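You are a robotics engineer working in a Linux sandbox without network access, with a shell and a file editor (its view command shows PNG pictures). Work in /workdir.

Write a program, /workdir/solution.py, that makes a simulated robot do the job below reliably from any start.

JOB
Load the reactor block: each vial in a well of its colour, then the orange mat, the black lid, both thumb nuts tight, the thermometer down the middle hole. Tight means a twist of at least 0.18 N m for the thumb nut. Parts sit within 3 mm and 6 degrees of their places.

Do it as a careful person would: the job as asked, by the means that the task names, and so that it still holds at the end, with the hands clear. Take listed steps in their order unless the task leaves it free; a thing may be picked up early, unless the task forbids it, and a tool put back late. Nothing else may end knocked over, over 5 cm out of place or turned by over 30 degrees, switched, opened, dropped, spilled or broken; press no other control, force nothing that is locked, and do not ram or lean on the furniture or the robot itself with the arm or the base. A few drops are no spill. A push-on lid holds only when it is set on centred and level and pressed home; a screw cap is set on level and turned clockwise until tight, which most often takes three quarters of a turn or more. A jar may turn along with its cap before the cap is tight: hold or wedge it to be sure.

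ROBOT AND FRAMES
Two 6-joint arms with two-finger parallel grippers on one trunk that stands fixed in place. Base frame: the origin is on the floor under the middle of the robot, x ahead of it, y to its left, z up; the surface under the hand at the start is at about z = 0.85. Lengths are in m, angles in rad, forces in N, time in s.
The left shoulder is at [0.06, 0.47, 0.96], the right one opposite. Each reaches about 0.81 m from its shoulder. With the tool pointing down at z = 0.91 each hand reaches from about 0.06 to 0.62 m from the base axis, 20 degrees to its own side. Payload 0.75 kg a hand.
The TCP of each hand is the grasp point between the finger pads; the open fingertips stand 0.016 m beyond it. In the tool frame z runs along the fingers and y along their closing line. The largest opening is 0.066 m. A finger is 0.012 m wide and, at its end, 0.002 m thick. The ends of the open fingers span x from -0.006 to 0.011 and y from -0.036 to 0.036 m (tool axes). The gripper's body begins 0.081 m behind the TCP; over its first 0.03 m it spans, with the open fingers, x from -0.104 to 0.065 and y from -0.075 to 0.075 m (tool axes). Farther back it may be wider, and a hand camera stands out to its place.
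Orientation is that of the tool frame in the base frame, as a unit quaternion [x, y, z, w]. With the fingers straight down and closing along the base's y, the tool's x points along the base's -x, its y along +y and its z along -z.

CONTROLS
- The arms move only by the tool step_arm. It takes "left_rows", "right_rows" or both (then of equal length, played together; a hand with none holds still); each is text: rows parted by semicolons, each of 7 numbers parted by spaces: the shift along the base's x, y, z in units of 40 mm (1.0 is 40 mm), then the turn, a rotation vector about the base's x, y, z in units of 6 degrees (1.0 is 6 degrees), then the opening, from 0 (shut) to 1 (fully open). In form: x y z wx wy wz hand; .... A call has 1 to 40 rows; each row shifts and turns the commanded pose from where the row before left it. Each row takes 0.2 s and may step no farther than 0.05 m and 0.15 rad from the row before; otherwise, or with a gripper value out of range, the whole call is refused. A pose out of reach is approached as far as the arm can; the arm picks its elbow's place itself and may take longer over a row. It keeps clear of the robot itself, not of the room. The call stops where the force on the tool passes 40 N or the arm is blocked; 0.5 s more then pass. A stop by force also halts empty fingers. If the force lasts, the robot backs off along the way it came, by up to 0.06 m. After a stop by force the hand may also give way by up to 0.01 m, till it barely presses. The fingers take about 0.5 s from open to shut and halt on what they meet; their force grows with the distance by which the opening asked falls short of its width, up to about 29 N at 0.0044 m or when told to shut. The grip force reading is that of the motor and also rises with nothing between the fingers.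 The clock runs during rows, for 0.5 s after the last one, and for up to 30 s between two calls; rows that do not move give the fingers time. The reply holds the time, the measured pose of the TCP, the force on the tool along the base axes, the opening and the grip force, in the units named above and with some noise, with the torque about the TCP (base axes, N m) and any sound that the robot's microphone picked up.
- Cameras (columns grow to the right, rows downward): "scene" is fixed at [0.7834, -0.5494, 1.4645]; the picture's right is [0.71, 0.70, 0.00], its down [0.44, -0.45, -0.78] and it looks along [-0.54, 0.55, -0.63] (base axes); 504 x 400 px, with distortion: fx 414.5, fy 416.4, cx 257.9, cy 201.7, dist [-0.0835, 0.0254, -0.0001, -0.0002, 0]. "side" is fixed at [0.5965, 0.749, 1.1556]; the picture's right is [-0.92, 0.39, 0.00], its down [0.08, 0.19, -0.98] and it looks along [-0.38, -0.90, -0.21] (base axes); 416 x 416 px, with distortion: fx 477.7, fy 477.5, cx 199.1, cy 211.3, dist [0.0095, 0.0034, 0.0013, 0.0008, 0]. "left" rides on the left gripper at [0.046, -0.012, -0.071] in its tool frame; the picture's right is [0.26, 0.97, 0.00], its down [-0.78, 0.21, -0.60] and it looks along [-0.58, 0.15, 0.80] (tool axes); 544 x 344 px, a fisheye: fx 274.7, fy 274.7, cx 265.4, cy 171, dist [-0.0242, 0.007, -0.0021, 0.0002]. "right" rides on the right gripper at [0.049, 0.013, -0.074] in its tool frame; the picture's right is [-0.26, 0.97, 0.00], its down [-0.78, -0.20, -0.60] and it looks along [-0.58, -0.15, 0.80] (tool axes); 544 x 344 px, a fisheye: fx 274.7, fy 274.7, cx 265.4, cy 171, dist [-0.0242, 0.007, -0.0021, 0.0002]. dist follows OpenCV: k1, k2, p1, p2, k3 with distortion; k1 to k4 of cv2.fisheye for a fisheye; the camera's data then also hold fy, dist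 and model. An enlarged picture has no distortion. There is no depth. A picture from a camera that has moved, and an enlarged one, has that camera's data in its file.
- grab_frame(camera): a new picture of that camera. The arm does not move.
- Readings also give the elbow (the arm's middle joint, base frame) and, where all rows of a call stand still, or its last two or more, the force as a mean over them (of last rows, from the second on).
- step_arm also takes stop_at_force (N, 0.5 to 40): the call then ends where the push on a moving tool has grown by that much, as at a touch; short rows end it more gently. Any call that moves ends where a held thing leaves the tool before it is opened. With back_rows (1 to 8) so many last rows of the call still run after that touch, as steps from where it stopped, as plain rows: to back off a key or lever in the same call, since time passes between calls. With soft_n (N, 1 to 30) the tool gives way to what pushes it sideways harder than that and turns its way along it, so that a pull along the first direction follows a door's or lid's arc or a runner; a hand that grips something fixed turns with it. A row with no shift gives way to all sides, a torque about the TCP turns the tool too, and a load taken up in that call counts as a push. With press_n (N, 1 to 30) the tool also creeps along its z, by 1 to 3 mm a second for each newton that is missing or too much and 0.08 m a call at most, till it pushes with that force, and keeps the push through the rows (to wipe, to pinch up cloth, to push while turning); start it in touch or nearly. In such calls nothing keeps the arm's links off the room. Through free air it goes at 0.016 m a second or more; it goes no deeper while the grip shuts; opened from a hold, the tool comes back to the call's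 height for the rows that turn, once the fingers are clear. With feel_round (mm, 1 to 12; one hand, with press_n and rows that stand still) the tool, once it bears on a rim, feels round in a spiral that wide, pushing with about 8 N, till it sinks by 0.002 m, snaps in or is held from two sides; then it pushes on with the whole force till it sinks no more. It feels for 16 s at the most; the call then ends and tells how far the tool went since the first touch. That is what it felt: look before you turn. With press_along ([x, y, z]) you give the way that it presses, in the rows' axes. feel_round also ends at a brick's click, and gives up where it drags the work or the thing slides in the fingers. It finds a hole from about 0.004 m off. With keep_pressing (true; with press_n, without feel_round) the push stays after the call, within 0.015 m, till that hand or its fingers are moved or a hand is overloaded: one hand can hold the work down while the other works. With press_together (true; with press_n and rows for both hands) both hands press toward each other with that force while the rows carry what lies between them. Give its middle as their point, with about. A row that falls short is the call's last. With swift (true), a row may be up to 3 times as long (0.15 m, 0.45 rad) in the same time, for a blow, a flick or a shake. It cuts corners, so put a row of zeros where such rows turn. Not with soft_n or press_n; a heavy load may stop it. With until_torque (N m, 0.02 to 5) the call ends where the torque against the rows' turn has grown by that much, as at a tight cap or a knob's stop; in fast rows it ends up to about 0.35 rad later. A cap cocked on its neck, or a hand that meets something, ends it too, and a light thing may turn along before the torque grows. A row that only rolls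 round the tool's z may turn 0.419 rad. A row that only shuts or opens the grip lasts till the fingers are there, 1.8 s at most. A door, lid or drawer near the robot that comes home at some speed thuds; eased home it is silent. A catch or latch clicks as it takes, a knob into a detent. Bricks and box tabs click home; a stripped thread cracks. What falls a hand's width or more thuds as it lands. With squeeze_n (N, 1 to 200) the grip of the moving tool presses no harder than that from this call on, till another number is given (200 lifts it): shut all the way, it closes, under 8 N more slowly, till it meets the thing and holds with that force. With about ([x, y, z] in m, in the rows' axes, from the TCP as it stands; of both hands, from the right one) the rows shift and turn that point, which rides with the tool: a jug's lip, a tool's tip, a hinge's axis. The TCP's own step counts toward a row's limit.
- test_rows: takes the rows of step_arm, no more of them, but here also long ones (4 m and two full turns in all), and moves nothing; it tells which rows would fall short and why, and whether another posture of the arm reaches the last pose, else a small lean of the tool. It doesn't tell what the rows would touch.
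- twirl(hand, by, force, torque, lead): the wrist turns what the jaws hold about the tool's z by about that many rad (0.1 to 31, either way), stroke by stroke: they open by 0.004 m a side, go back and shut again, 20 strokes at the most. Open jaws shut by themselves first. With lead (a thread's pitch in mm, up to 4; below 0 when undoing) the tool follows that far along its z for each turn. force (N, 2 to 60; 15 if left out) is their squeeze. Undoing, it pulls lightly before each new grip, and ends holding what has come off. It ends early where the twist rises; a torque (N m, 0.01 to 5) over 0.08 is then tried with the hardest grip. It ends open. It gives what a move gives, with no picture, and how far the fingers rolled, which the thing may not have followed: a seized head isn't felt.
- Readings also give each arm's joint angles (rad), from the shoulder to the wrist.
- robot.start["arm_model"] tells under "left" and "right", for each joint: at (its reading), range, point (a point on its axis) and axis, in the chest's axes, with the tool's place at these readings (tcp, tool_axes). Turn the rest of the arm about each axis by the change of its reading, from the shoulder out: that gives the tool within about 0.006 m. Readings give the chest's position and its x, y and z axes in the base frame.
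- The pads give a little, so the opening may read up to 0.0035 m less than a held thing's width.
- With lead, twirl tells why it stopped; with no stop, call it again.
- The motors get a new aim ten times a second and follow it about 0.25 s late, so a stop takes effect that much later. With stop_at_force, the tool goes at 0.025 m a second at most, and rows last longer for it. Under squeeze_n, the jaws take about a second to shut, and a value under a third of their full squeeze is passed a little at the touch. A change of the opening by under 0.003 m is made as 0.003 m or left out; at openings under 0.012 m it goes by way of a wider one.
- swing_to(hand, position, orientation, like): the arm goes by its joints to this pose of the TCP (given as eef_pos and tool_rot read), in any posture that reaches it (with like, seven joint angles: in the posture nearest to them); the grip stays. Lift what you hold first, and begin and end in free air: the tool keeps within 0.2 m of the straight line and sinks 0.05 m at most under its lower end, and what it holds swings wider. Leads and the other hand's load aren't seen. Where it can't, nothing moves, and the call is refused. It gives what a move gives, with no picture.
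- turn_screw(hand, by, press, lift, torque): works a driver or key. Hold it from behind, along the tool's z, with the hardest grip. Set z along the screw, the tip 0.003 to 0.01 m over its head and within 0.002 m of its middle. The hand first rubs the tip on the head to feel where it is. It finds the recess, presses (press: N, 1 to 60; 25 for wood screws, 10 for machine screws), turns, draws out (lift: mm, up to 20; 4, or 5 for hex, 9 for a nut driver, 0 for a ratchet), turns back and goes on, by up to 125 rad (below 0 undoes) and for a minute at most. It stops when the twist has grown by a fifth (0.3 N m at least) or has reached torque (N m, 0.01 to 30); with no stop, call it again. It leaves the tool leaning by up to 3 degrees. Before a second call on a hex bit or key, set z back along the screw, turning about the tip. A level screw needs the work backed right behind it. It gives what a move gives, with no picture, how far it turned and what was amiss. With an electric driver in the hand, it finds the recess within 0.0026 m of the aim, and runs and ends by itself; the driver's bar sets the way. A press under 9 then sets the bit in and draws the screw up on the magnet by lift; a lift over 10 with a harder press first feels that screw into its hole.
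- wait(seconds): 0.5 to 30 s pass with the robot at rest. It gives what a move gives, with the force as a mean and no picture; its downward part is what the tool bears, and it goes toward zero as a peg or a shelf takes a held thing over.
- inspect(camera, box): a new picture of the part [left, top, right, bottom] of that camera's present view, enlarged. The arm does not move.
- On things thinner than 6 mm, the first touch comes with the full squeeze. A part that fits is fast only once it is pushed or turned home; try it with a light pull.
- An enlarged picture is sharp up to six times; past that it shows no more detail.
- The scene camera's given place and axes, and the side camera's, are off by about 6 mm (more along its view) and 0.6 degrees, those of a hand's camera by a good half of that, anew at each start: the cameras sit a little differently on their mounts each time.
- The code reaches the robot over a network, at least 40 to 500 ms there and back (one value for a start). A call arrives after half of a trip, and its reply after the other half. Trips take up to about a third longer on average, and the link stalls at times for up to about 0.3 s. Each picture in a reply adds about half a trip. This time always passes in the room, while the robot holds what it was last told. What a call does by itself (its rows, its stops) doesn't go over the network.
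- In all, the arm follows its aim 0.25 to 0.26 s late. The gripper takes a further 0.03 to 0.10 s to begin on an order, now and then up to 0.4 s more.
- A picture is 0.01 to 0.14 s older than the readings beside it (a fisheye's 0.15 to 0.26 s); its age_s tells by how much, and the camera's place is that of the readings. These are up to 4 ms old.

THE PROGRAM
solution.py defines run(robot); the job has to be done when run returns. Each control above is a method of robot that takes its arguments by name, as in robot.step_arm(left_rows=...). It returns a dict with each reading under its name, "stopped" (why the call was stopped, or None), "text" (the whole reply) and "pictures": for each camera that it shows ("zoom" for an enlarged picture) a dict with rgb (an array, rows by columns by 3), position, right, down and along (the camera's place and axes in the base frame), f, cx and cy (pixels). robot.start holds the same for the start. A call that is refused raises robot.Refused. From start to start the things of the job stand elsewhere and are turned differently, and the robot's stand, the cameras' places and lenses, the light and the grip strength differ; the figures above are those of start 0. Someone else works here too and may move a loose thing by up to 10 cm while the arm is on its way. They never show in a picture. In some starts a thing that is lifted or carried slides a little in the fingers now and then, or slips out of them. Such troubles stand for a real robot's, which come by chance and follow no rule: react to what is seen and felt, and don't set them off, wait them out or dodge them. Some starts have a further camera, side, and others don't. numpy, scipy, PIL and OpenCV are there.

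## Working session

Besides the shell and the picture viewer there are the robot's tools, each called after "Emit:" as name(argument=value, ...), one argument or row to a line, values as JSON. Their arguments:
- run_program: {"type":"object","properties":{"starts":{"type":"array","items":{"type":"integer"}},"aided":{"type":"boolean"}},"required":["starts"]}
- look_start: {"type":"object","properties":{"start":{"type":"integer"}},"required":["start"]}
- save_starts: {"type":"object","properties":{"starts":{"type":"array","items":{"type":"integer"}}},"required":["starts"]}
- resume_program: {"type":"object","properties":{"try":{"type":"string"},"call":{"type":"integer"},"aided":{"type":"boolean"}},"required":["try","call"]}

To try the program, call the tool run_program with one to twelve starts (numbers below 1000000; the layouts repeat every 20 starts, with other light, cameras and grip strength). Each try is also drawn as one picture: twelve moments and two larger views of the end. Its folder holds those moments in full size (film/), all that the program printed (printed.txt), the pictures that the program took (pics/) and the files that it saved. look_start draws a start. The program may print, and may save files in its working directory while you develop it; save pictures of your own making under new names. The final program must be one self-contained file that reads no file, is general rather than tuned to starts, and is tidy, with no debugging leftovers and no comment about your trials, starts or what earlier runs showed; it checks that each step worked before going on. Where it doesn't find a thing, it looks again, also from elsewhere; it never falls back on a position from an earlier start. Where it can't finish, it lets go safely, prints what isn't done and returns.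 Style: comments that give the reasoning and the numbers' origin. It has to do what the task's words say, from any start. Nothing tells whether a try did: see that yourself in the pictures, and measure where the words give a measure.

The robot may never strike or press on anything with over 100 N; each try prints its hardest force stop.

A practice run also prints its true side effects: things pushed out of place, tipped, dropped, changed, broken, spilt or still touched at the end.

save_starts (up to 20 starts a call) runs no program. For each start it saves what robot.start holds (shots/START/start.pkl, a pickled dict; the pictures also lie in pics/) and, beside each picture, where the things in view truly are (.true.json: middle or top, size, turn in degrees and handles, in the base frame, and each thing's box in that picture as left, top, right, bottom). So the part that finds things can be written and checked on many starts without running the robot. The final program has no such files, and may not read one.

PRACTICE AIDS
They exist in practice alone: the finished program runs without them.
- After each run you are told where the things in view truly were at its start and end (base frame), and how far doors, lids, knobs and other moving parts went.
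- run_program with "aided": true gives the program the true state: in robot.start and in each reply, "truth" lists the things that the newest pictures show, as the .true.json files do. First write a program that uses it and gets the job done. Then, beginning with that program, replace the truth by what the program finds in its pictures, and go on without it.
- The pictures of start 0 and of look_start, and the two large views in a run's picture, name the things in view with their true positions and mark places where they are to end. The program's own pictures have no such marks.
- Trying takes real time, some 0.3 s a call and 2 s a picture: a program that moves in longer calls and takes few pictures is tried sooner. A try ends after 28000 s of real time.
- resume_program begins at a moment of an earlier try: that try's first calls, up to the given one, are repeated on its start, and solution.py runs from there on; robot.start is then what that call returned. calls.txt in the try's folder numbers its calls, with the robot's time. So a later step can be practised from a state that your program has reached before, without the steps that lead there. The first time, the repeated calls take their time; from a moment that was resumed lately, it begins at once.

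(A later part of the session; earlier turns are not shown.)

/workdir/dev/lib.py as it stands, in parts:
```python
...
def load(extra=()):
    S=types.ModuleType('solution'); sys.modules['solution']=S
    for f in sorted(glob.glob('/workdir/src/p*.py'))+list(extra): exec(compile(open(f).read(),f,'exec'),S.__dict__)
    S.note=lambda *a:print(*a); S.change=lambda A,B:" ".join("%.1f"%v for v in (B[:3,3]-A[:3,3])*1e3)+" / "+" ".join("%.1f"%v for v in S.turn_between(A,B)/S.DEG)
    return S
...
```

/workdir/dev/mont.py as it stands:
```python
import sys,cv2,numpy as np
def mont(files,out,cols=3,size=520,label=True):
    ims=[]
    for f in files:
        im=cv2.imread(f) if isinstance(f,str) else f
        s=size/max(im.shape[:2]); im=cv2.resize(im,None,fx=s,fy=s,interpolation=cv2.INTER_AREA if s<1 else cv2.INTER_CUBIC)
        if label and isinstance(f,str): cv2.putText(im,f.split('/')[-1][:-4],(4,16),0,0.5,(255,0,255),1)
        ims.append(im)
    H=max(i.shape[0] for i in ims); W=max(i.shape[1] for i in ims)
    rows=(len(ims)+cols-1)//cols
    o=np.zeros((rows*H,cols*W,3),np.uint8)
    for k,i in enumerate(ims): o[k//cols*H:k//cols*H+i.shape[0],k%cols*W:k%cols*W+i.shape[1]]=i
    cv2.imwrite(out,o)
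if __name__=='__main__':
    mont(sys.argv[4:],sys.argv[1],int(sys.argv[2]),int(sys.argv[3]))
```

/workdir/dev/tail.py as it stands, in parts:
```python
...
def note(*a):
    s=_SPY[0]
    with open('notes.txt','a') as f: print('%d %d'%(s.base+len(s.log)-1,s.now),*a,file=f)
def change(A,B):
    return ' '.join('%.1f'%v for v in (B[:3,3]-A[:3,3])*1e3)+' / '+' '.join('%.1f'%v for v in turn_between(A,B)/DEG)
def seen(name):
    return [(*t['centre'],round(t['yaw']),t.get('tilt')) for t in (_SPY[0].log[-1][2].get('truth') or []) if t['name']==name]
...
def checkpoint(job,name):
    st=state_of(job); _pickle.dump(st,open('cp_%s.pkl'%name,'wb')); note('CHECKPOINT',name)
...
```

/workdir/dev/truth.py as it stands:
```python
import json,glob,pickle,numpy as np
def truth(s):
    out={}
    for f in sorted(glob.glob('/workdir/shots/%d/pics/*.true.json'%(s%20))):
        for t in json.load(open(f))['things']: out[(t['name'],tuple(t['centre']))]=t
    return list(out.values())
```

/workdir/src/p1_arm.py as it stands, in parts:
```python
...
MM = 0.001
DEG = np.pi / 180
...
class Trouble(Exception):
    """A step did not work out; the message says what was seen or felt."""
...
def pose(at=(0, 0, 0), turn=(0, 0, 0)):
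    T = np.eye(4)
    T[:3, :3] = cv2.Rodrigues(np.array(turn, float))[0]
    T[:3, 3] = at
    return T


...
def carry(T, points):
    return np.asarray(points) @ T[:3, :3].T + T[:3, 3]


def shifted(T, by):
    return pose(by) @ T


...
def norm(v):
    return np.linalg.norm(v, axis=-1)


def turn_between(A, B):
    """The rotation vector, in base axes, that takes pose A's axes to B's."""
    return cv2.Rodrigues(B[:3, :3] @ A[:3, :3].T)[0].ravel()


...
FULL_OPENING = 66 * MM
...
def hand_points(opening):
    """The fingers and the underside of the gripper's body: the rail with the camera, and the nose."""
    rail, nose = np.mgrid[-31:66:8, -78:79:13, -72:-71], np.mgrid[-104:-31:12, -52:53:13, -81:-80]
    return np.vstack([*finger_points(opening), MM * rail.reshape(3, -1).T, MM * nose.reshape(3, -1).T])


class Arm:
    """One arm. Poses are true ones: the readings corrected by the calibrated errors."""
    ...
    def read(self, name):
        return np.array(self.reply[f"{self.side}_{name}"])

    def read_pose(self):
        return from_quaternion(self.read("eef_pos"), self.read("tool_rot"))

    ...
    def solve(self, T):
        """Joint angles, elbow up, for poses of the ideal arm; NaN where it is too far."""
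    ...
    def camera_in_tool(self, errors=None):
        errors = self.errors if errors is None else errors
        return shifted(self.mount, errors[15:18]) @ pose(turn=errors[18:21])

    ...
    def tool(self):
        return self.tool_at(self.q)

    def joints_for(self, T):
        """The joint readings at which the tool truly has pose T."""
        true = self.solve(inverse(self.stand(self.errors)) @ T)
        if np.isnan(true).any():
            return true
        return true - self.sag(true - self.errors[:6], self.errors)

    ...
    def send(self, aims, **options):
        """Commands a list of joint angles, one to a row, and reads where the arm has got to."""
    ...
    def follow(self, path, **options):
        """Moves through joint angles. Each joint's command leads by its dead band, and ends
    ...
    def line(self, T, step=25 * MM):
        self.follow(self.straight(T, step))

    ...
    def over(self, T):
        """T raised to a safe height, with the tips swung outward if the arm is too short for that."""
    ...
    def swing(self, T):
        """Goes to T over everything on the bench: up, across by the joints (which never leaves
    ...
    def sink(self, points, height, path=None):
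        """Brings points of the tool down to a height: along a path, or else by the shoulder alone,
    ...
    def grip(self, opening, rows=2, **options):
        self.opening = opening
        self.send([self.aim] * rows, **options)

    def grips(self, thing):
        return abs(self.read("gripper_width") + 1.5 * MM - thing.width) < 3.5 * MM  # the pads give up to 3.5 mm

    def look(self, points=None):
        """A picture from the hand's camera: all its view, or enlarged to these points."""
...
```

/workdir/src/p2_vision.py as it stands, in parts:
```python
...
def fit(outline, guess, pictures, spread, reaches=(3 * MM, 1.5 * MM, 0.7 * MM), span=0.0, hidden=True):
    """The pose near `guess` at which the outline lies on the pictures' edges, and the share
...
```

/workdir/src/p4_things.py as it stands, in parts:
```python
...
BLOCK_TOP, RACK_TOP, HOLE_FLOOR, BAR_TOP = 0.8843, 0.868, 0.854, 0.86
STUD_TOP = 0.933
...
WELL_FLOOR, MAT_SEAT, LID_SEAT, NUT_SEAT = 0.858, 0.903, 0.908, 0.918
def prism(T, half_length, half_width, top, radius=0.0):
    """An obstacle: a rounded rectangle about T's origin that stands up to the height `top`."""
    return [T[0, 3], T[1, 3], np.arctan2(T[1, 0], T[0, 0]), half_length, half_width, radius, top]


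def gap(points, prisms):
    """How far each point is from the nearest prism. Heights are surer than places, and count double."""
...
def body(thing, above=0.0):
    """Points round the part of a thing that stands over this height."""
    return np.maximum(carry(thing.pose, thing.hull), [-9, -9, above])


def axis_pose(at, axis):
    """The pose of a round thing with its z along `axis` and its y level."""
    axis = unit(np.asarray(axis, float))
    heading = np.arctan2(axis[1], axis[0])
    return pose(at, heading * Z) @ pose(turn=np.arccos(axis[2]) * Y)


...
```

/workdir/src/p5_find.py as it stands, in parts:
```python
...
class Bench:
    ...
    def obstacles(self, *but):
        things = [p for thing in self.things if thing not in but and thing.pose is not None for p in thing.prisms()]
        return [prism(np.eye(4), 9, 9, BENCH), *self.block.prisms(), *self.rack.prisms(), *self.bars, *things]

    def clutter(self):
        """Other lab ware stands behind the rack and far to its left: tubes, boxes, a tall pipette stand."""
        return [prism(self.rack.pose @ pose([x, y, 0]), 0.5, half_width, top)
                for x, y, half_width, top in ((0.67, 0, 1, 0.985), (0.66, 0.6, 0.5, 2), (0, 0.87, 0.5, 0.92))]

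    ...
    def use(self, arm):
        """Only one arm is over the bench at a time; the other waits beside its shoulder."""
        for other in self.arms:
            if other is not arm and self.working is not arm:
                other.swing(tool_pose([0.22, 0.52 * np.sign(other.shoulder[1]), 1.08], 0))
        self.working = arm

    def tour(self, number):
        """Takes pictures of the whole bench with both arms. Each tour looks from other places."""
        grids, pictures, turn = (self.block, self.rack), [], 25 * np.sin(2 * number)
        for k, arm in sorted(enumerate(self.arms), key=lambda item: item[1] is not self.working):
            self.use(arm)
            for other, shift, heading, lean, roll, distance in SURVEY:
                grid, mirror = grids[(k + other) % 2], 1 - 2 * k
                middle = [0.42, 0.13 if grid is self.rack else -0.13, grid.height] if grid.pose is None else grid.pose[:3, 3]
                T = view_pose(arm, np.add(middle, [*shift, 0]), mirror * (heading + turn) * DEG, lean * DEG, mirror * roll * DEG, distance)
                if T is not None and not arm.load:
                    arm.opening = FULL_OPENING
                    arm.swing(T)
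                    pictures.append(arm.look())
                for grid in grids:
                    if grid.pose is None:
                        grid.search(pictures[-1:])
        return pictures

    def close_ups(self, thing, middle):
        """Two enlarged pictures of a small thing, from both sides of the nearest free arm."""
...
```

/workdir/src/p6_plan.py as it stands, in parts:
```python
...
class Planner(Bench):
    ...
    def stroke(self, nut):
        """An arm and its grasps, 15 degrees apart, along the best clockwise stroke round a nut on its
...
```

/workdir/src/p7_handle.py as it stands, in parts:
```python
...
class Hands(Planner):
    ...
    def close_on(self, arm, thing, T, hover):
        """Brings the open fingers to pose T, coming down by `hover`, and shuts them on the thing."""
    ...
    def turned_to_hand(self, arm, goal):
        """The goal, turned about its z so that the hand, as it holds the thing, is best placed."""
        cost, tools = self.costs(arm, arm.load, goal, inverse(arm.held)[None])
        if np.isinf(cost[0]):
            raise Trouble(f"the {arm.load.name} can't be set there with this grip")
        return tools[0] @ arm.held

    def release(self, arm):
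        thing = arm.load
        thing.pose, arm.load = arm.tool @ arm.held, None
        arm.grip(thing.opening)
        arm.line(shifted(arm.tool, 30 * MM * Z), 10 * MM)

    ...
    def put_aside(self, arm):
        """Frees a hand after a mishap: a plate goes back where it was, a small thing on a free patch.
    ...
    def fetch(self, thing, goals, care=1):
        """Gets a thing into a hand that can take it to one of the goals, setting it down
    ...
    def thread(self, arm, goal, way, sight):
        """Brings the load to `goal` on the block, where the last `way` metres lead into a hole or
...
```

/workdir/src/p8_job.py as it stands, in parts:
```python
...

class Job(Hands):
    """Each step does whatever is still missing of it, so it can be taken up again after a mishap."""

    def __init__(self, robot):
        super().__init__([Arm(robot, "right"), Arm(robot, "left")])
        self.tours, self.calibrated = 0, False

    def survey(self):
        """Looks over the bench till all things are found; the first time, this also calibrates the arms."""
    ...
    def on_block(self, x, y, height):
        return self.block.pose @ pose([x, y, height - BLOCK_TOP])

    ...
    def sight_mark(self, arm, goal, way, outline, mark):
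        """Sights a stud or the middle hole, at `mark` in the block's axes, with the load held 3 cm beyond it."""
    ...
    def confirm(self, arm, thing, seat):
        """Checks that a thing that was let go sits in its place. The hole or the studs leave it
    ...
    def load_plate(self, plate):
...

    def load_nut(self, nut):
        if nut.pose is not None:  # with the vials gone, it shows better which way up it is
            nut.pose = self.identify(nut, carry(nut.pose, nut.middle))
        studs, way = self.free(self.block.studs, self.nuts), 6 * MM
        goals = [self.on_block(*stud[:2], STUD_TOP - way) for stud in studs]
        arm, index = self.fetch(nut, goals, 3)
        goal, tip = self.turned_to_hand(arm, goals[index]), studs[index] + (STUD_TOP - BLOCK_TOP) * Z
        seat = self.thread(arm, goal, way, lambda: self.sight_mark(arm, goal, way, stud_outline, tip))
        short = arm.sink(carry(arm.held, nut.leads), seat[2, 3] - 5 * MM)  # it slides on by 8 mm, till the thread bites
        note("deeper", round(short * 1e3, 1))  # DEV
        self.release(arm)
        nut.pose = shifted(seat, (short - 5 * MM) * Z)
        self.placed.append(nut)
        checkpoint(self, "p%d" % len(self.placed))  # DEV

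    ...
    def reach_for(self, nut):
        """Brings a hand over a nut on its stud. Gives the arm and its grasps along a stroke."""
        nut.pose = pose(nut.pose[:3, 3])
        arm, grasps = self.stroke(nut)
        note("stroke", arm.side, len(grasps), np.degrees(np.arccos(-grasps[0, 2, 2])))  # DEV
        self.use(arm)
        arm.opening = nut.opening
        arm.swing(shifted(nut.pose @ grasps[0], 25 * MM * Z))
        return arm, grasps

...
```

```bash
cd /workdir; python3 - <<'EOF'
s=open('src/p8_job.py').read()
s=s.replace('''        self.tours, self.calibrated = 0, False
''','''        self.tours, self.calibrated, self.tight = 0, False, []
''')
a=s.index('    def load_nut(self, nut)')
s=s[:a]+'''    def start_nut(self, nut):
        if nut.pose is not None:  # with the vials gone, it shows better which way up it is
            nut.pose = self.identify(nut, carry(nut.pose, nut.middle))
        studs, way = self.free(self.block.studs, self.nuts), 6 * MM
        goals = [self.on_block(*stud[:2], STUD_TOP - way) for stud in studs]
        arm, index = self.fetch(nut, goals, 3)
        goal, tip = self.turned_to_hand(arm, goals[index]), studs[index] + (STUD_TOP - BLOCK_TOP) * Z
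        seat = self.thread(arm, goal, way, lambda: self.sight_mark(arm, goal, way, stud_outline, tip))
        short = arm.sink(carry(arm.held, nut.leads), seat[2, 3] - 5 * MM)  # it slides on by 8 mm, till the thread bites
        note("deeper", round(short * 1e3, 1))  # DEV
        self.release(arm)
        nut.pose = shifted(seat, (short - 5 * MM) * Z)
        self.gauge(arm, nut)
        self.placed.append(nut)
        checkpoint(self, "p%d" % len(self.placed))  # DEV

    def gauge(self, arm, nut):
        """Notes where a nut is on its stud, and gives its height over the lid. The knurls make it seem 1 mm higher."""
        T, support = fit(nut.outline, nut.pose, [arm.look(body(nut))], [MM, MM, 2 * MM, 0.5 * DEG, 0.5 * DEG, nut.spin_doubt], **nut.search)
        note("gauge", round(support, 2), change(nut.pose, T), round(T[2, 3] * 1e3, 1), seen("thumb nut"))  # DEV
        if support < 0.45 or T[2, 3] > STUD_TOP - 2 * MM:
            raise Trouble("the thumb nut isn't on its stud")
        nut.pose = pose(T[:3, 3])
        return T[2, 3] - NUT_SEAT - MM

    def reach_for(self, nut):
        """Brings a hand over a nut on its stud. Gives the arm and its grasps along a stroke."""
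        arm, grasps = self.stroke(nut)
        note("stroke", arm.side, len(grasps), np.degrees(np.arccos(-grasps[0, 2, 2])))  # DEV
        self.use(arm)
        arm.opening = nut.opening
        arm.swing(shifted(nut.pose @ grasps[0], 25 * MM * Z))
        return arm, grasps

    def take_nut(self, arm, nut, grasps):
        """Grips a nut on its stud. Gives the joint angles along the stroke from there."""
        T = nut.pose @ grasps[0]
        off = arm.tool[:3, 3] - T[:3, 3]
        if norm(off * [1, 1, 0.5]) < 1.4 * MM:  # still in place from the stroke before
            arm.grip(0, squeeze_n=nut.squeeze)
        else:
            self.close_on(arm, nut, T, 14 * MM if off[2] > 10 * MM else 3 * MM)
        path = np.array([arm.joints_for(nut.pose @ grasp) for grasp in grasps])
        return path + arm.q - path[0]

    def run_down(self, nut):
        """Spins a nut down to within a millimetre of the lid. One that went on alone would tip the lid up."""
        arm, grasps = self.reach_for(nut)
        turned = 0
        while (steps := min(int((self.gauge(arm, nut) - 0.8 * MM) / PITCH * len(nut.spins)), len(grasps) - 1)) >= min(6, len(grasps) - 1):
            if turned > 14 * len(nut.spins):  # twice the thread's length
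                raise Trouble("the thumb nut doesn't go down its stud")
            path = self.take_nut(arm, nut, grasps)[:steps + 1]
            arm.follow(path[1:], swift=True)
            note("turned", steps, arm.read("ft_torque"), arm.read("wrist_force"), change(nut.pose @ grasps[steps], arm.tool))  # DEV
            arm.grip(nut.opening)
            arm.follow(path[::-1][1:], swift=True)
            turned += steps
        arm.line(shifted(arm.tool, 30 * MM * Z), 10 * MM)

    def wring(self, nut):
        """Turns a nut on, by half a turn at most. Gives how far it went till it was tight, or else infinity."""
        arm, grasps = self.reach_for(nut)
        self.gauge(arm, nut)
        path = self.take_nut(arm, nut, grasps)
        start, angle = arm.tool, np.inf
        arm.follow(path[1:min(13, len(path) - 1)], until_torque=0.2)
        note("wring", arm.reply["stopped"], change(start, arm.tool), arm.read("ft_torque"))  # DEV
        for _ in range(16 if arm.reply["stopped"] else 0):  # the twist grows by about 0.25 N m a radian
            k = min(norm(path - arm.q).argmin(), len(path) - 2)
            if k == len(path) - 2 and (arm.q - path[-1]) @ (path[-1] - path[-2]) > 0:
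                break
            arm.send([arm.aim + (path[k + 1] - path[k]) / 6] * 2)
            twist = -arm.read("ft_torque") @ arm.read_pose()[:3, 2]
            note("  push", round(twist, 2), change(start, arm.tool))  # DEV
            if twist > TIGHT:
                angle = norm(turn_between(start, arm.tool))
                break
        arm.grip(nut.opening)
        arm.line(shifted(arm.tool, 30 * MM * Z), 10 * MM)
        return angle

    def load_nuts(self):
        for nut in sorted(self.nuts, key=lambda nut: nut not in self.placed):
            if nut not in self.placed:
                self.start_nut(nut)
            self.run_down(nut)

    def tighten_nuts(self):
        """Tightens the nuts by turns, so that the lid bears evenly, till one has stayed tight while the other was tightened."""
        checkpoint(self, "down")  # DEV
        nuts = [nut for nut in self.placed if nut in self.nuts][::-1]
        before = np.inf
        for nut in nuts * 12:
            angle = self.wring(nut)
            if np.isfinite(before) and angle < 0.5:
                return
            before = angle
        raise Trouble("the thumb nuts don't get tight")

    def load_thermometer(self):
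        checkpoint(self, "tight")  # DEV
        thing, way = self.thermometer, 55 * MM
        goal = self.on_block(0, 0, NUT_SEAT - way)
        arm, _ = self.fetch(thing, [goal], 2)
        thing.drawn = True
        goal = self.turned_to_hand(arm, goal)
        seat = self.thread(arm, goal, way, lambda: self.sight_mark(arm, goal, way, hole_outline, (NUT_SEAT - BLOCK_TOP) * Z))
        self.release(arm)
        thing.drawn = False
        self.confirm(arm, thing, seat)

    def free_hands(self, keep=None):
        """After a mishap: lifts the hands clear and sets down what they still hold."""
        for arm in self.arms:
            arm.send([arm.aim])
            if arm.load and not arm.grips(arm.load):
                arm.load = None
            if not arm.load:
                arm.grip(min(max(arm.opening, arm.read("gripper_width") + 10 * MM), FULL_OPENING))
            arm.line(arm.over(arm.tool), 10 * MM)
            if arm.load and arm.load is not keep:
                self.put_aside(arm)

    def persist(self, step, tries):
        """Does a step. After each mishap it frees the hands, looks over the bench anew and takes the step up again."""
        for left in range(tries, -1, -1):
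            try:
                if left < tries:
                    self.free_hands(keep=self.thermometer)  # it stands nowhere but in a hole
                    self.survey()
                return step()
            except Trouble as trouble:
                note("TROUBLE", trouble)  # DEV
                if not left:
                    raise
                print(f"Looking again: {trouble}.")


def run(robot):
    job = Job(robot)
    steps = [("finding the parts", job.survey, 1),
             ("the vials", job.load_vials, 10),
             ("the mat", lambda: job.load_plate(job.mat), 4),
             ("the lid", lambda: job.load_plate(job.lid), 4),
             ("putting on the thumb nuts", job.load_nuts, 6),
             ("tightening them", job.tighten_nuts, 3),
             ("the thermometer", job.load_thermometer, 4)]
    try:
        while steps:
            job.persist(*steps[0][1:])
            steps.pop(0)
        print("The reactor block is loaded.")
    except Trouble as trouble:
        print(f"Gave up: {trouble}. Not done: {', '.join(name for name, _, _ in steps)}.")
    try:
        job.free_hands()
        job.use(None)
    except Trouble as trouble:
        print(f"The hands may not be clear: {trouble}.")
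'''
s=s.replace('''class Job(Hands):''','''PITCH = 1 * MM  # of the M6 studs
TIGHT = 0.33  # N m as read: the 0.18 asked for, 0.06 of the wrist's friction, and a margin for noise


class Job(Hands):''').replace('the job\n\nPITCH','the job\n\nPITCH')
open('src/p8_job.py','w').write(s)
s=open('src/p5_find.py').read()
s=s.replace('''            self.use(arm)
            for other, shift''','''            if arm.load:
                continue
            self.use(arm)
            for other, shift''').replace("if T is not None and not arm.load:","if T is not None:")
open('src/p5_find.py','w').write(s)
EOF
cat > dev/dry.py <<'EOF'
"""dry run of the whole control flow on true layouts, with perfect sight; flags collisions"""
from lib import *
import traceback
S=load(); LOG=[]; S.note=lambda *a:LOG.append(' '.join(map(str,a))); S.checkpoint=lambda *a:None; S.seen=lambda n:''
from scipy.spatial.transform import Rotation as Rot
class Rob:
    class Refused(Exception): pass
    def __init__(s,n):
        s.start=pickle.load(open('/workdir/shots/%d/start.pkl'%n,'rb')); s.r=dict(s.start); s.t=0; s.hits={}; s.wrung=0
        for h in('left','right'): s.r[h+'_tool_rot']=[0,1,0,0]
    def step_arm(s,**k):
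        s.r=dict(s.r,stopped=None)
        for a in s.job.arms:
            h=a.side
            if h+'_rows' not in k: continue
            p=np.array(s.r[h+'_eef_pos']);R=Rot.from_quat(s.r[h+'_tool_rot']); rows=k[h+'_rows'].split(';'); assert len(rows)<=40; m=3 if k.get('swift') else 1
            if 'until_torque' in k:
                s.wrung+=1
                if s.wrung>2: rows=rows[:2]; s.r['stopped']='torque'
            for row in rows:
                v=np.array(row.split(),float); assert np.linalg.norm(v[:3])*.04<=.05*m and np.linalg.norm(v[3:6])*np.radians(6)<=.15*m and 0<=v[6]<=1,(v,)
                p=p+v[:3]*.04;R=Rot.from_rotvec(v[3:6]*np.radians(6))*R; s.t+=.2
                T=S.pose(p,R.as_rotvec()); q=a.solve(T)
                if not(np.all(q>S.JOINT_LOW-.1) and np.all(q<S.JOINT_HIGH+.1)): s.hit('joint',q.round(2))
                if s.job.block.pose is not None and s.job.calibrated:
                    near=min(s.job.things,key=lambda t:S.norm(S.body(t).mean(0)-p) if t.pose is not None else 9)
                    w=near.width if v[6]==0 else v[6]*.066
                    H=S.carry(T,S.hand_points(w)); ob=s.job.obstacles(*(x for x in(a.load,near if v[6]==0 or w<near.width+.012 else None) if x))
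                    g=S.gap(H[H[:,2]<.97],ob).min() if (H[:,2]<.97).any() else 1
                    if g<-.001: s.hit('hand',round(g*1e3),p.round(3))
                    if S.gap(H,s.job.clutter()).min()<-.01: s.hit('clutter',p.round(3))
            s.t+=.8; s.r[h+'_eef_pos']=p; s.r[h+'_tool_rot']=R.as_quat(); s.r[h+'_gripper_width']=w-.0015 if s.job.calibrated and v[6]==0 else v[6]*.066
            s.r[h+'_ft_torque']=[0,0,.4]
        return s.r
    def hit(s,*a): s.hits.setdefault((a[0],[l for l in LOG if l.startswith(('route','stroke','close'))][-1][:28] if LOG else ''),a[1:])
def dry(n):
    LOG.clear(); rob=Rob(n); TT=truth(n); D={t['name']:t for t in TT}
    class Pic:
        def __init__(s,arm): s.tool=arm.tool; s.eye=(arm.tool@arm.camera_in_tool())[:3,3]; s.arm=arm; rob.t+=2
        without=lambda s,*a:s; hides=lambda s,*a:False
    S.Arm.look=lambda a,points=None:Pic(a); S.Arm.dead_band=lambda a,q:np.zeros(6)
    S.fit=lambda o,g,*a,**k:(g,.9)
    def survey(job):
        job.block.pose=S.pose([*D['reactor block']['centre'][:2],S.BLOCK_TOP],(D['reactor block']['yaw']%180)*S.DEG*S.Z); job.rack.pose=S.pose([*(np.array(D['thermometer']['centre'][:2])-[.084,.063]),S.RACK_TOP])
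        job.block.colours=list(np.random.default_rng(n).permutation(S.COLOURS*2)); job.tour(0)
        if job.calibrated: raise SystemError('recovery: '+[l for l in LOG if 'TROUBLE' in l][-1])
        free=list(job.things)
        for t in TT:
            nm={'seal mat':'orange mat','reactor lid':'black lid'}.get(t['name'],t['name']); c=np.array(t['centre']); yaw=t['yaw']*S.DEG
            for th in free:
                if th.name==nm:
                    h=t['size'][2]; T=S.pose(c,yaw*S.Z)
                    if t['tilt']>5: T=S.axis_pose(c,[0,0,-1] if t['tilt']>170 else [0,1,0] if 'nut' in nm else [0.1,1,0])
                    th.pose=T@S.pose([0,0,-h/2]); th.pose[2,3]+=.0005*(round(h*1000)%2); free.remove(th); break
        for p in(job.mat,job.lid): job.bars+=[S.prism(p.pose@S.pose(x*S.X),.006,.04,.86) for x in(-.055,.055)]
        job.calibrated=True
    S.Job.survey=survey
    def identify(job,t,m): job.close_ups(t,m); return t.pose
    S.Job.identify=identify
    def gauge(job,arm,nut):
        k=[l for l in LOG if l.startswith(('turned','gauge'))]
        if k and k[-1].startswith('turned'): nut.pose=S.shifted(nut.pose,-int(k[-1].split()[1])/24*.001*S.Z)
        elif nut not in job.placed: nut.pose=S.pose([*nut.pose[:2,3],.9255])
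        S.note('gauge'); rob.t+=2; return nut.pose[2,3]-S.NUT_SEAT-.001
    S.Job.gauge=gauge
    init=S.Job.__init__
    def __init__(job,r): init(job,r); rob.job=job
    S.Job.__init__=__init__; S.print=lambda *a:LOG.append('PRINT '+a[0])
    try: S.run(rob)
    except Exception as e: LOG.append('EXC '+traceback.format_exc()[-400:] if not isinstance(e,SystemError) else 'EXC '+str(e))
    S.Job.__init__=init
    R=[l for l in LOG if l.startswith('route')]
    print(n,'t',round(rob.t),'grips',len(R),'max lean',max(max(eval(l.split('lean')[1])) for l in R),'strokes',sum(l.startswith('turned') for l in LOG),{l for l in LOG if l.startswith('stroke')},LOG[-1] if 'loaded' not in LOG[-1] else '',rob.hits or '')
    if len(sys.argv)==2: print('\n'.join(l for l in LOG if l.startswith(('route','TROUBLE','PRINT'))))
for n in sys.argv[1:]: dry(int(n))
EOF
time (seq 0 19 | OMP_NUM_THREADS=1 xargs -P2 -n5 python3 dev/dry.py 2>&1 | cut -c1-600)
```

```text
0 t 271 grips 1 max lean 0 strokes 0 set() EXC recovery: TROUBLE the purple vial has shifted in the fingers {('clutter', 'route purple vial right to g'): (array([0.43, 0.18, 1.05]),)}
1 t 279 grips 1 max lean 10 strokes 0 set() EXC recovery: TROUBLE the red vial has shifted in the fingers {('clutter', 'route red vial right to goal'): (array([0.46, 0.29, 1.05]),)}
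2 t 278 grips 1 max lean 10 strokes 0 set() EXC recovery: TROUBLE the red vial has shifted in the fingers {('clutter', 'route red vial right to goal'): (array([0.43, 0.24, 1.05]),)}
3 t 270 grips 1 max lean 0 strokes 0 set() EXC recovery: TROUBLE the purple vial has shifted in the fingers {('clutter', 'route purple vial right to g'): (array([0.44, 0.19, 1.05]),)}
4 t 274 grips 1 max lean 0 strokes 0 set() EXC recovery: TROUBLE the purple vial has shifted in the fingers 
5 t 262 grips 1 max lean 30 strokes 0 set() EXC recovery: TROUBLE the yellow vial has shifted in the fingers 
6 t 661 grips 9 max lean 20 strokes 0 set() EXC recovery: TROUBLE the blue vial has shifted in the fingers {('clutter', 'route blue vial left to goal'): (array([0.46, 0.34, 1.05]),)}
7 t 267 grips 1 max lean 0 strokes 0 set() EXC recovery: TROUBLE the blue vial has shifted in the fingers {('clutter', 'route blue vial right to goa'): (array([0.49, 0.25, 1.06]),)}
8 t 494 grips 5 max lean 10 strokes 0 set() EXC recovery: TROUBLE the blue vial has shifted in the fingers {('clutter', 'route blue vial left to [0.2'): (array([0.43, 0.18, 1.05]),)}
9 t 469 grips 5 max lean 20 strokes 0 set() EXC recovery: TROUBLE the green vial has shifted in the fingers 
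10 t 264 grips 1 max lean 0 strokes 0 set() EXC recovery: TROUBLE the blue vial has shifted in the fingers 
11 t 274 grips 1 max lean 0 strokes 0 set() EXC recovery: TROUBLE the yellow vial has shifted in the fingers {('clutter', 'route yellow vial right to g'): (array([0.44, 0.15, 1.06]),)}
12 t 273 grips 1 max lean 0 strokes 0 set() EXC recovery: TROUBLE the red vial has shifted in the fingers 
13 t 1049 grips 15 max lean 20 strokes 0 set() EXC recovery: TROUBLE no hand can take the thumb nut there {('hand', 'route orange mat right to go'): (-1, array([ 0.39, -0.06,  0.92])), ('clutter', 'route black lid right to goa'): (array([0.46, 0.29, 1.05]),)}
14 t 464 grips 5 max lean 10 strokes 0 set() EXC recovery: TROUBLE the red vial has shifted in the fingers 
15 t 280 grips 1 max lean 0 strokes 0 set() EXC recovery: TROUBLE the green vial has shifted in the fingers {('clutter', 'route green vial right to go'): (array([0.43, 0.24, 1.05]),)}
16 t 267 grips 1 max lean 0 strokes 0 set() EXC recovery: TROUBLE the purple vial has shifted in the fingers 
17 t 1073 grips 17 max lean 50 strokes 0 set() EXC recovery: TROUBLE the thumb nut has shifted in the fingers {('clutter', 'route orange mat right to go'): (array([ 0.54, -0.04,  0.96]),), ('hand', 'route orange mat right to go'): (-2, array([ 0.44, -0.05,  0.92])), ('clutter', 'route thumb nut left to [0.3'): (array([0.49, 0.1 , 0.96]),), ('clutter', 'route thumb nut left to [ 0.'): (array([0.49, 0.34, 1.05]),)}
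18 t 449 grips 5 max lean 30 strokes 0 set() EXC recovery: TROUBLE the yellow vial has shifted in the fingers 
19 t 273 grips 1 max lean 20 strokes 0 set() EXC recovery: TROUBLE the blue vial has shifted in the fingers {('clutter', 'route blue vial right to goa'): (array([0.43, 0.23, 1.05]),)}
real	1m5.043s
user	1m40.163s
sys	0m0.343s
```

```bash
cd /workdir && ls && ls src dev && wc -l src/* && cat dev/build.sh && cat dev/dry.py
```

```text
dev
pics
runs
shots
solution.py
src
start0
v
dev:
a1.py
a2.py
a3.py
a4.py
a5.py
a6.py
a7.py
a8.py
a9.py
b1.py
b2.py
b3.py
b4.py
b5.py
b6.py
b7.py
b8.py
base.py
build.sh
c1.py
c2.py
c3.py
c4.py
c5.py
c6.py
c7.py
c8.py
c9.py
cache
cal1.pkl
cal9.pkl
d1.py
d2.py
d3.py
d4.py
d5.py
d6.py
dry.py
e1.py
e2.py
e3.py
e4.py
e5.py
e6.py
e7.py
e8.py
e9.py
f1.py
f2.py
f3.py
f4.py
f5.py
f6.py
f7.py
fake.py
g1.py
g2.py
g3.py
g4.py
h0.py
h1.py
h2.py
h3.py
h4.py
h4p.sh
h5.py
h6.py
h7.py
h8.py
lib.py
mkres.py
mont.py
montage.py
plot.py
tail.py
truth.py
vis0.py

src:
p1_arm.py
p2_vision.py
p3_calibrate.py
p4_things.py
p5_find.py
p6_plan.py
p7_handle.py
p8_job.py
  390 src/p1_arm.py
  259 src/p2_vision.py
  158 src/p3_calibrate.py
  237 src/p4_things.py
  254 src/p5_find.py
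   87 src/p6_plan.py
  134 src/p7_handle.py
  293 src/p8_job.py
 1812 total
#!/bin/sh
# usage: build.sh [extra dev files]; "final" = no harness
cd /workdir
if [ "$1" = final ]; then cat src/p*.py | grep -v '# DEV$' > solution.py; else cat src/p*.py "$@" dev/tail.py > solution.py; fi
python3 -c "import ast;ast.parse(open('/workdir/solution.py').read())"
"""dry run of the whole control flow on true layouts, with perfect sight; flags collisions"""
from lib import *
import traceback
S=load(); LOG=[]; S.note=lambda *a:LOG.append(' '.join(map(str,a))); S.checkpoint=lambda *a:None; S.seen=lambda n:''
from scipy.spatial.transform import Rotation as Rot
class Rob:
    class Refused(Exception): pass
    def __init__(s,n):
        s.start=pickle.load(open('/workdir/shots/%d/start.pkl'%n,'rb')); s.r=dict(s.start); s.t=0; s.hits={}; s.wrung=0
        for h in('left','right'): s.r[h+'_tool_rot']=[0,1,0,0]
    def step_arm(s,**k):
        s.r=dict(s.r,stopped=None)
        for a in s.job.arms:
            h=a.side
            if h+'_rows' not in k: continue
            p=np.array(s.r[h+'_eef_pos']);R=Rot.from_quat(s.r[h+'_tool_rot']); rows=k[h+'_rows'].split(';'); assert len(rows)<=40; m=3 if k.get('swift') else 1
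            if 'until_torque' in k:
                s.wrung+=1
                if s.wrung>2: rows=rows[:2]; s.r['stopped']='torque'
            for row in rows:
                v=np.array(row.split(),float); assert np.linalg.norm(v[:3])*.04<=.05*m and np.linalg.norm(v[3:6])*np.radians(6)<=.15*m and 0<=v[6]<=1,(v,)
                p=p+v[:3]*.04;R=Rot.from_rotvec(v[3:6]*np.radians(6))*R; s.t+=.2
                T=S.pose(p,R.as_rotvec()); q=a.solve(T)
                if not(np.all(q>S.JOINT_LOW-.1) and np.all(q<S.JOINT_HIGH+.1)): s.hit('joint',q.round(2))
                if s.job.block.pose is not None and s.job.calibrated:
                    near=min(s.job.things,key=lambda t:S.norm(S.body(t).mean(0)-p) if t.pose is not None else 9)
                    w=near.width if v[6]==0 else v[6]*.066
                    H=S.carry(T,S.hand_points(w)); ob=s.job.obstacles(*(x for x in(a.load,near if v[6]==0 or w<near.width+.012 else None) if x))
                    g=S.gap(H[H[:,2]<.97],ob).min() if (H[:,2]<.97).any() else 1
                    if g<-.001: s.hit('hand',round(g*1e3),p.round(3))
                    if S.gap(H,s.job.clutter()).min()<-.01: s.hit('clutter',p.round(3))
            s.t+=.8; s.r[h+'_eef_pos']=p; s.r[h+'_tool_rot']=R.as_quat(); s.r[h+'_gripper_width']=w-.0015 if s.job.calibrated and v[6]==0 else v[6]*.066
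            s.r[h+'_ft_torque']=[0,0,.4]
        return s.r
    def hit(s,*a): s.hits.setdefault((a[0],[l for l in LOG if l.startswith(('route','stroke','close'))][-1][:28] if LOG else ''),a[1:])
def dry(n):
    LOG.clear(); rob=Rob(n); TT=truth(n); D={t['name']:t for t in TT}
    class Pic:
        def __init__(s,arm): s.tool=arm.tool; s.eye=(arm.tool@arm.camera_in_tool())[:3,3]; s.arm=arm; rob.t+=2
        without=lambda s,*a:s; hides=lambda s,*a:False
    S.Arm.look=lambda a,points=None:Pic(a); S.Arm.dead_band=lambda a,q:np.zeros(6)
    S.fit=lambda o,g,*a,**k:(g,.9)
    def survey(job):
        job.block.pose=S.pose([*D['reactor block']['centre'][:2],S.BLOCK_TOP],(D['reactor block']['yaw']%180)*S.DEG*S.Z); job.rack.pose=S.pose([*(np.array(D['thermometer']['centre'][:2])-[.084,.063]),S.RACK_TOP])
        job.block.colours=list(np.random.default_rng(n).permutation(S.COLOURS*2)); job.tour(0)
        if job.calibrated: raise SystemError('recovery: '+[l for l in LOG if 'TROUBLE' in l][-1])
        free=list(job.things)
        for t in TT:
            nm={'seal mat':'orange mat','reactor lid':'black lid'}.get(t['name'],t['name']); c=np.array(t['centre']); yaw=t['yaw']*S.DEG
            for th in free:
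                if th.name==nm:
                    h=t['size'][2]; T=S.pose(c,yaw*S.Z)
                    if t['tilt']>5: T=S.axis_pose(c,[0,0,-1] if t['tilt']>170 else [0,1,0] if 'nut' in nm else [0.1,1,0])
                    th.pose=T@S.pose([0,0,-h/2]); th.pose[2,3]+=.0005*(round(h*1000)%2); free.remove(th); break
        for p in(job.mat,job.lid): job.bars+=[S.prism(p.pose@S.pose(x*S.X),.006,.04,.86) for x in(-.055,.055)]
        job.calibrated=True
    S.Job.survey=survey
    def identify(job,t,m): job.close_ups(t,m); return t.pose
    S.Job.identify=identify
    def gauge(job,arm,nut):
        k=[l for l in LOG if l.startswith(('turned','gauge'))]
        if k and k[-1].startswith('turned'): nut.pose=S.shifted(nut.pose,-int(k[-1].split()[1])/24*.001*S.Z)
        elif nut not in job.placed: nut.pose=S.pose([*nut.pose[:2,3],.9255])
        S.note('gauge'); rob.t+=2; return nut.pose[2,3]-S.NUT_SEAT-.001
    S.Job.gauge=gauge
    init=S.Job.__init__
    def __init__(job,r): init(job,r); rob.job=job
    S.Job.__init__=__init__; S.print=lambda *a:LOG.append('PRINT '+a[0])
    try: S.run(rob)
    except Exception as e: LOG.append('EXC '+traceback.format_exc()[-400:] if not isinstance(e,SystemError) else 'EXC '+str(e))
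    S.Job.__init__=init
    R=[l for l in LOG if l.startswith('route')]
    print(n,'t',round(rob.t),'grips',len(R),'max lean',max(max(eval(l.split('lean')[1])) for l in R),'strokes',sum(l.startswith('turned') for l in LOG),{l for l in LOG if l.startswith('stroke')},LOG[-1] if 'loaded' not in LOG[-1] else '',rob.hits or '')
    if len(sys.argv)==2: print('\n'.join(l for l in LOG if l.startswith(('route','TROUBLE','PRINT'))))
for n in sys.argv[1:]: dry(int(n))
```

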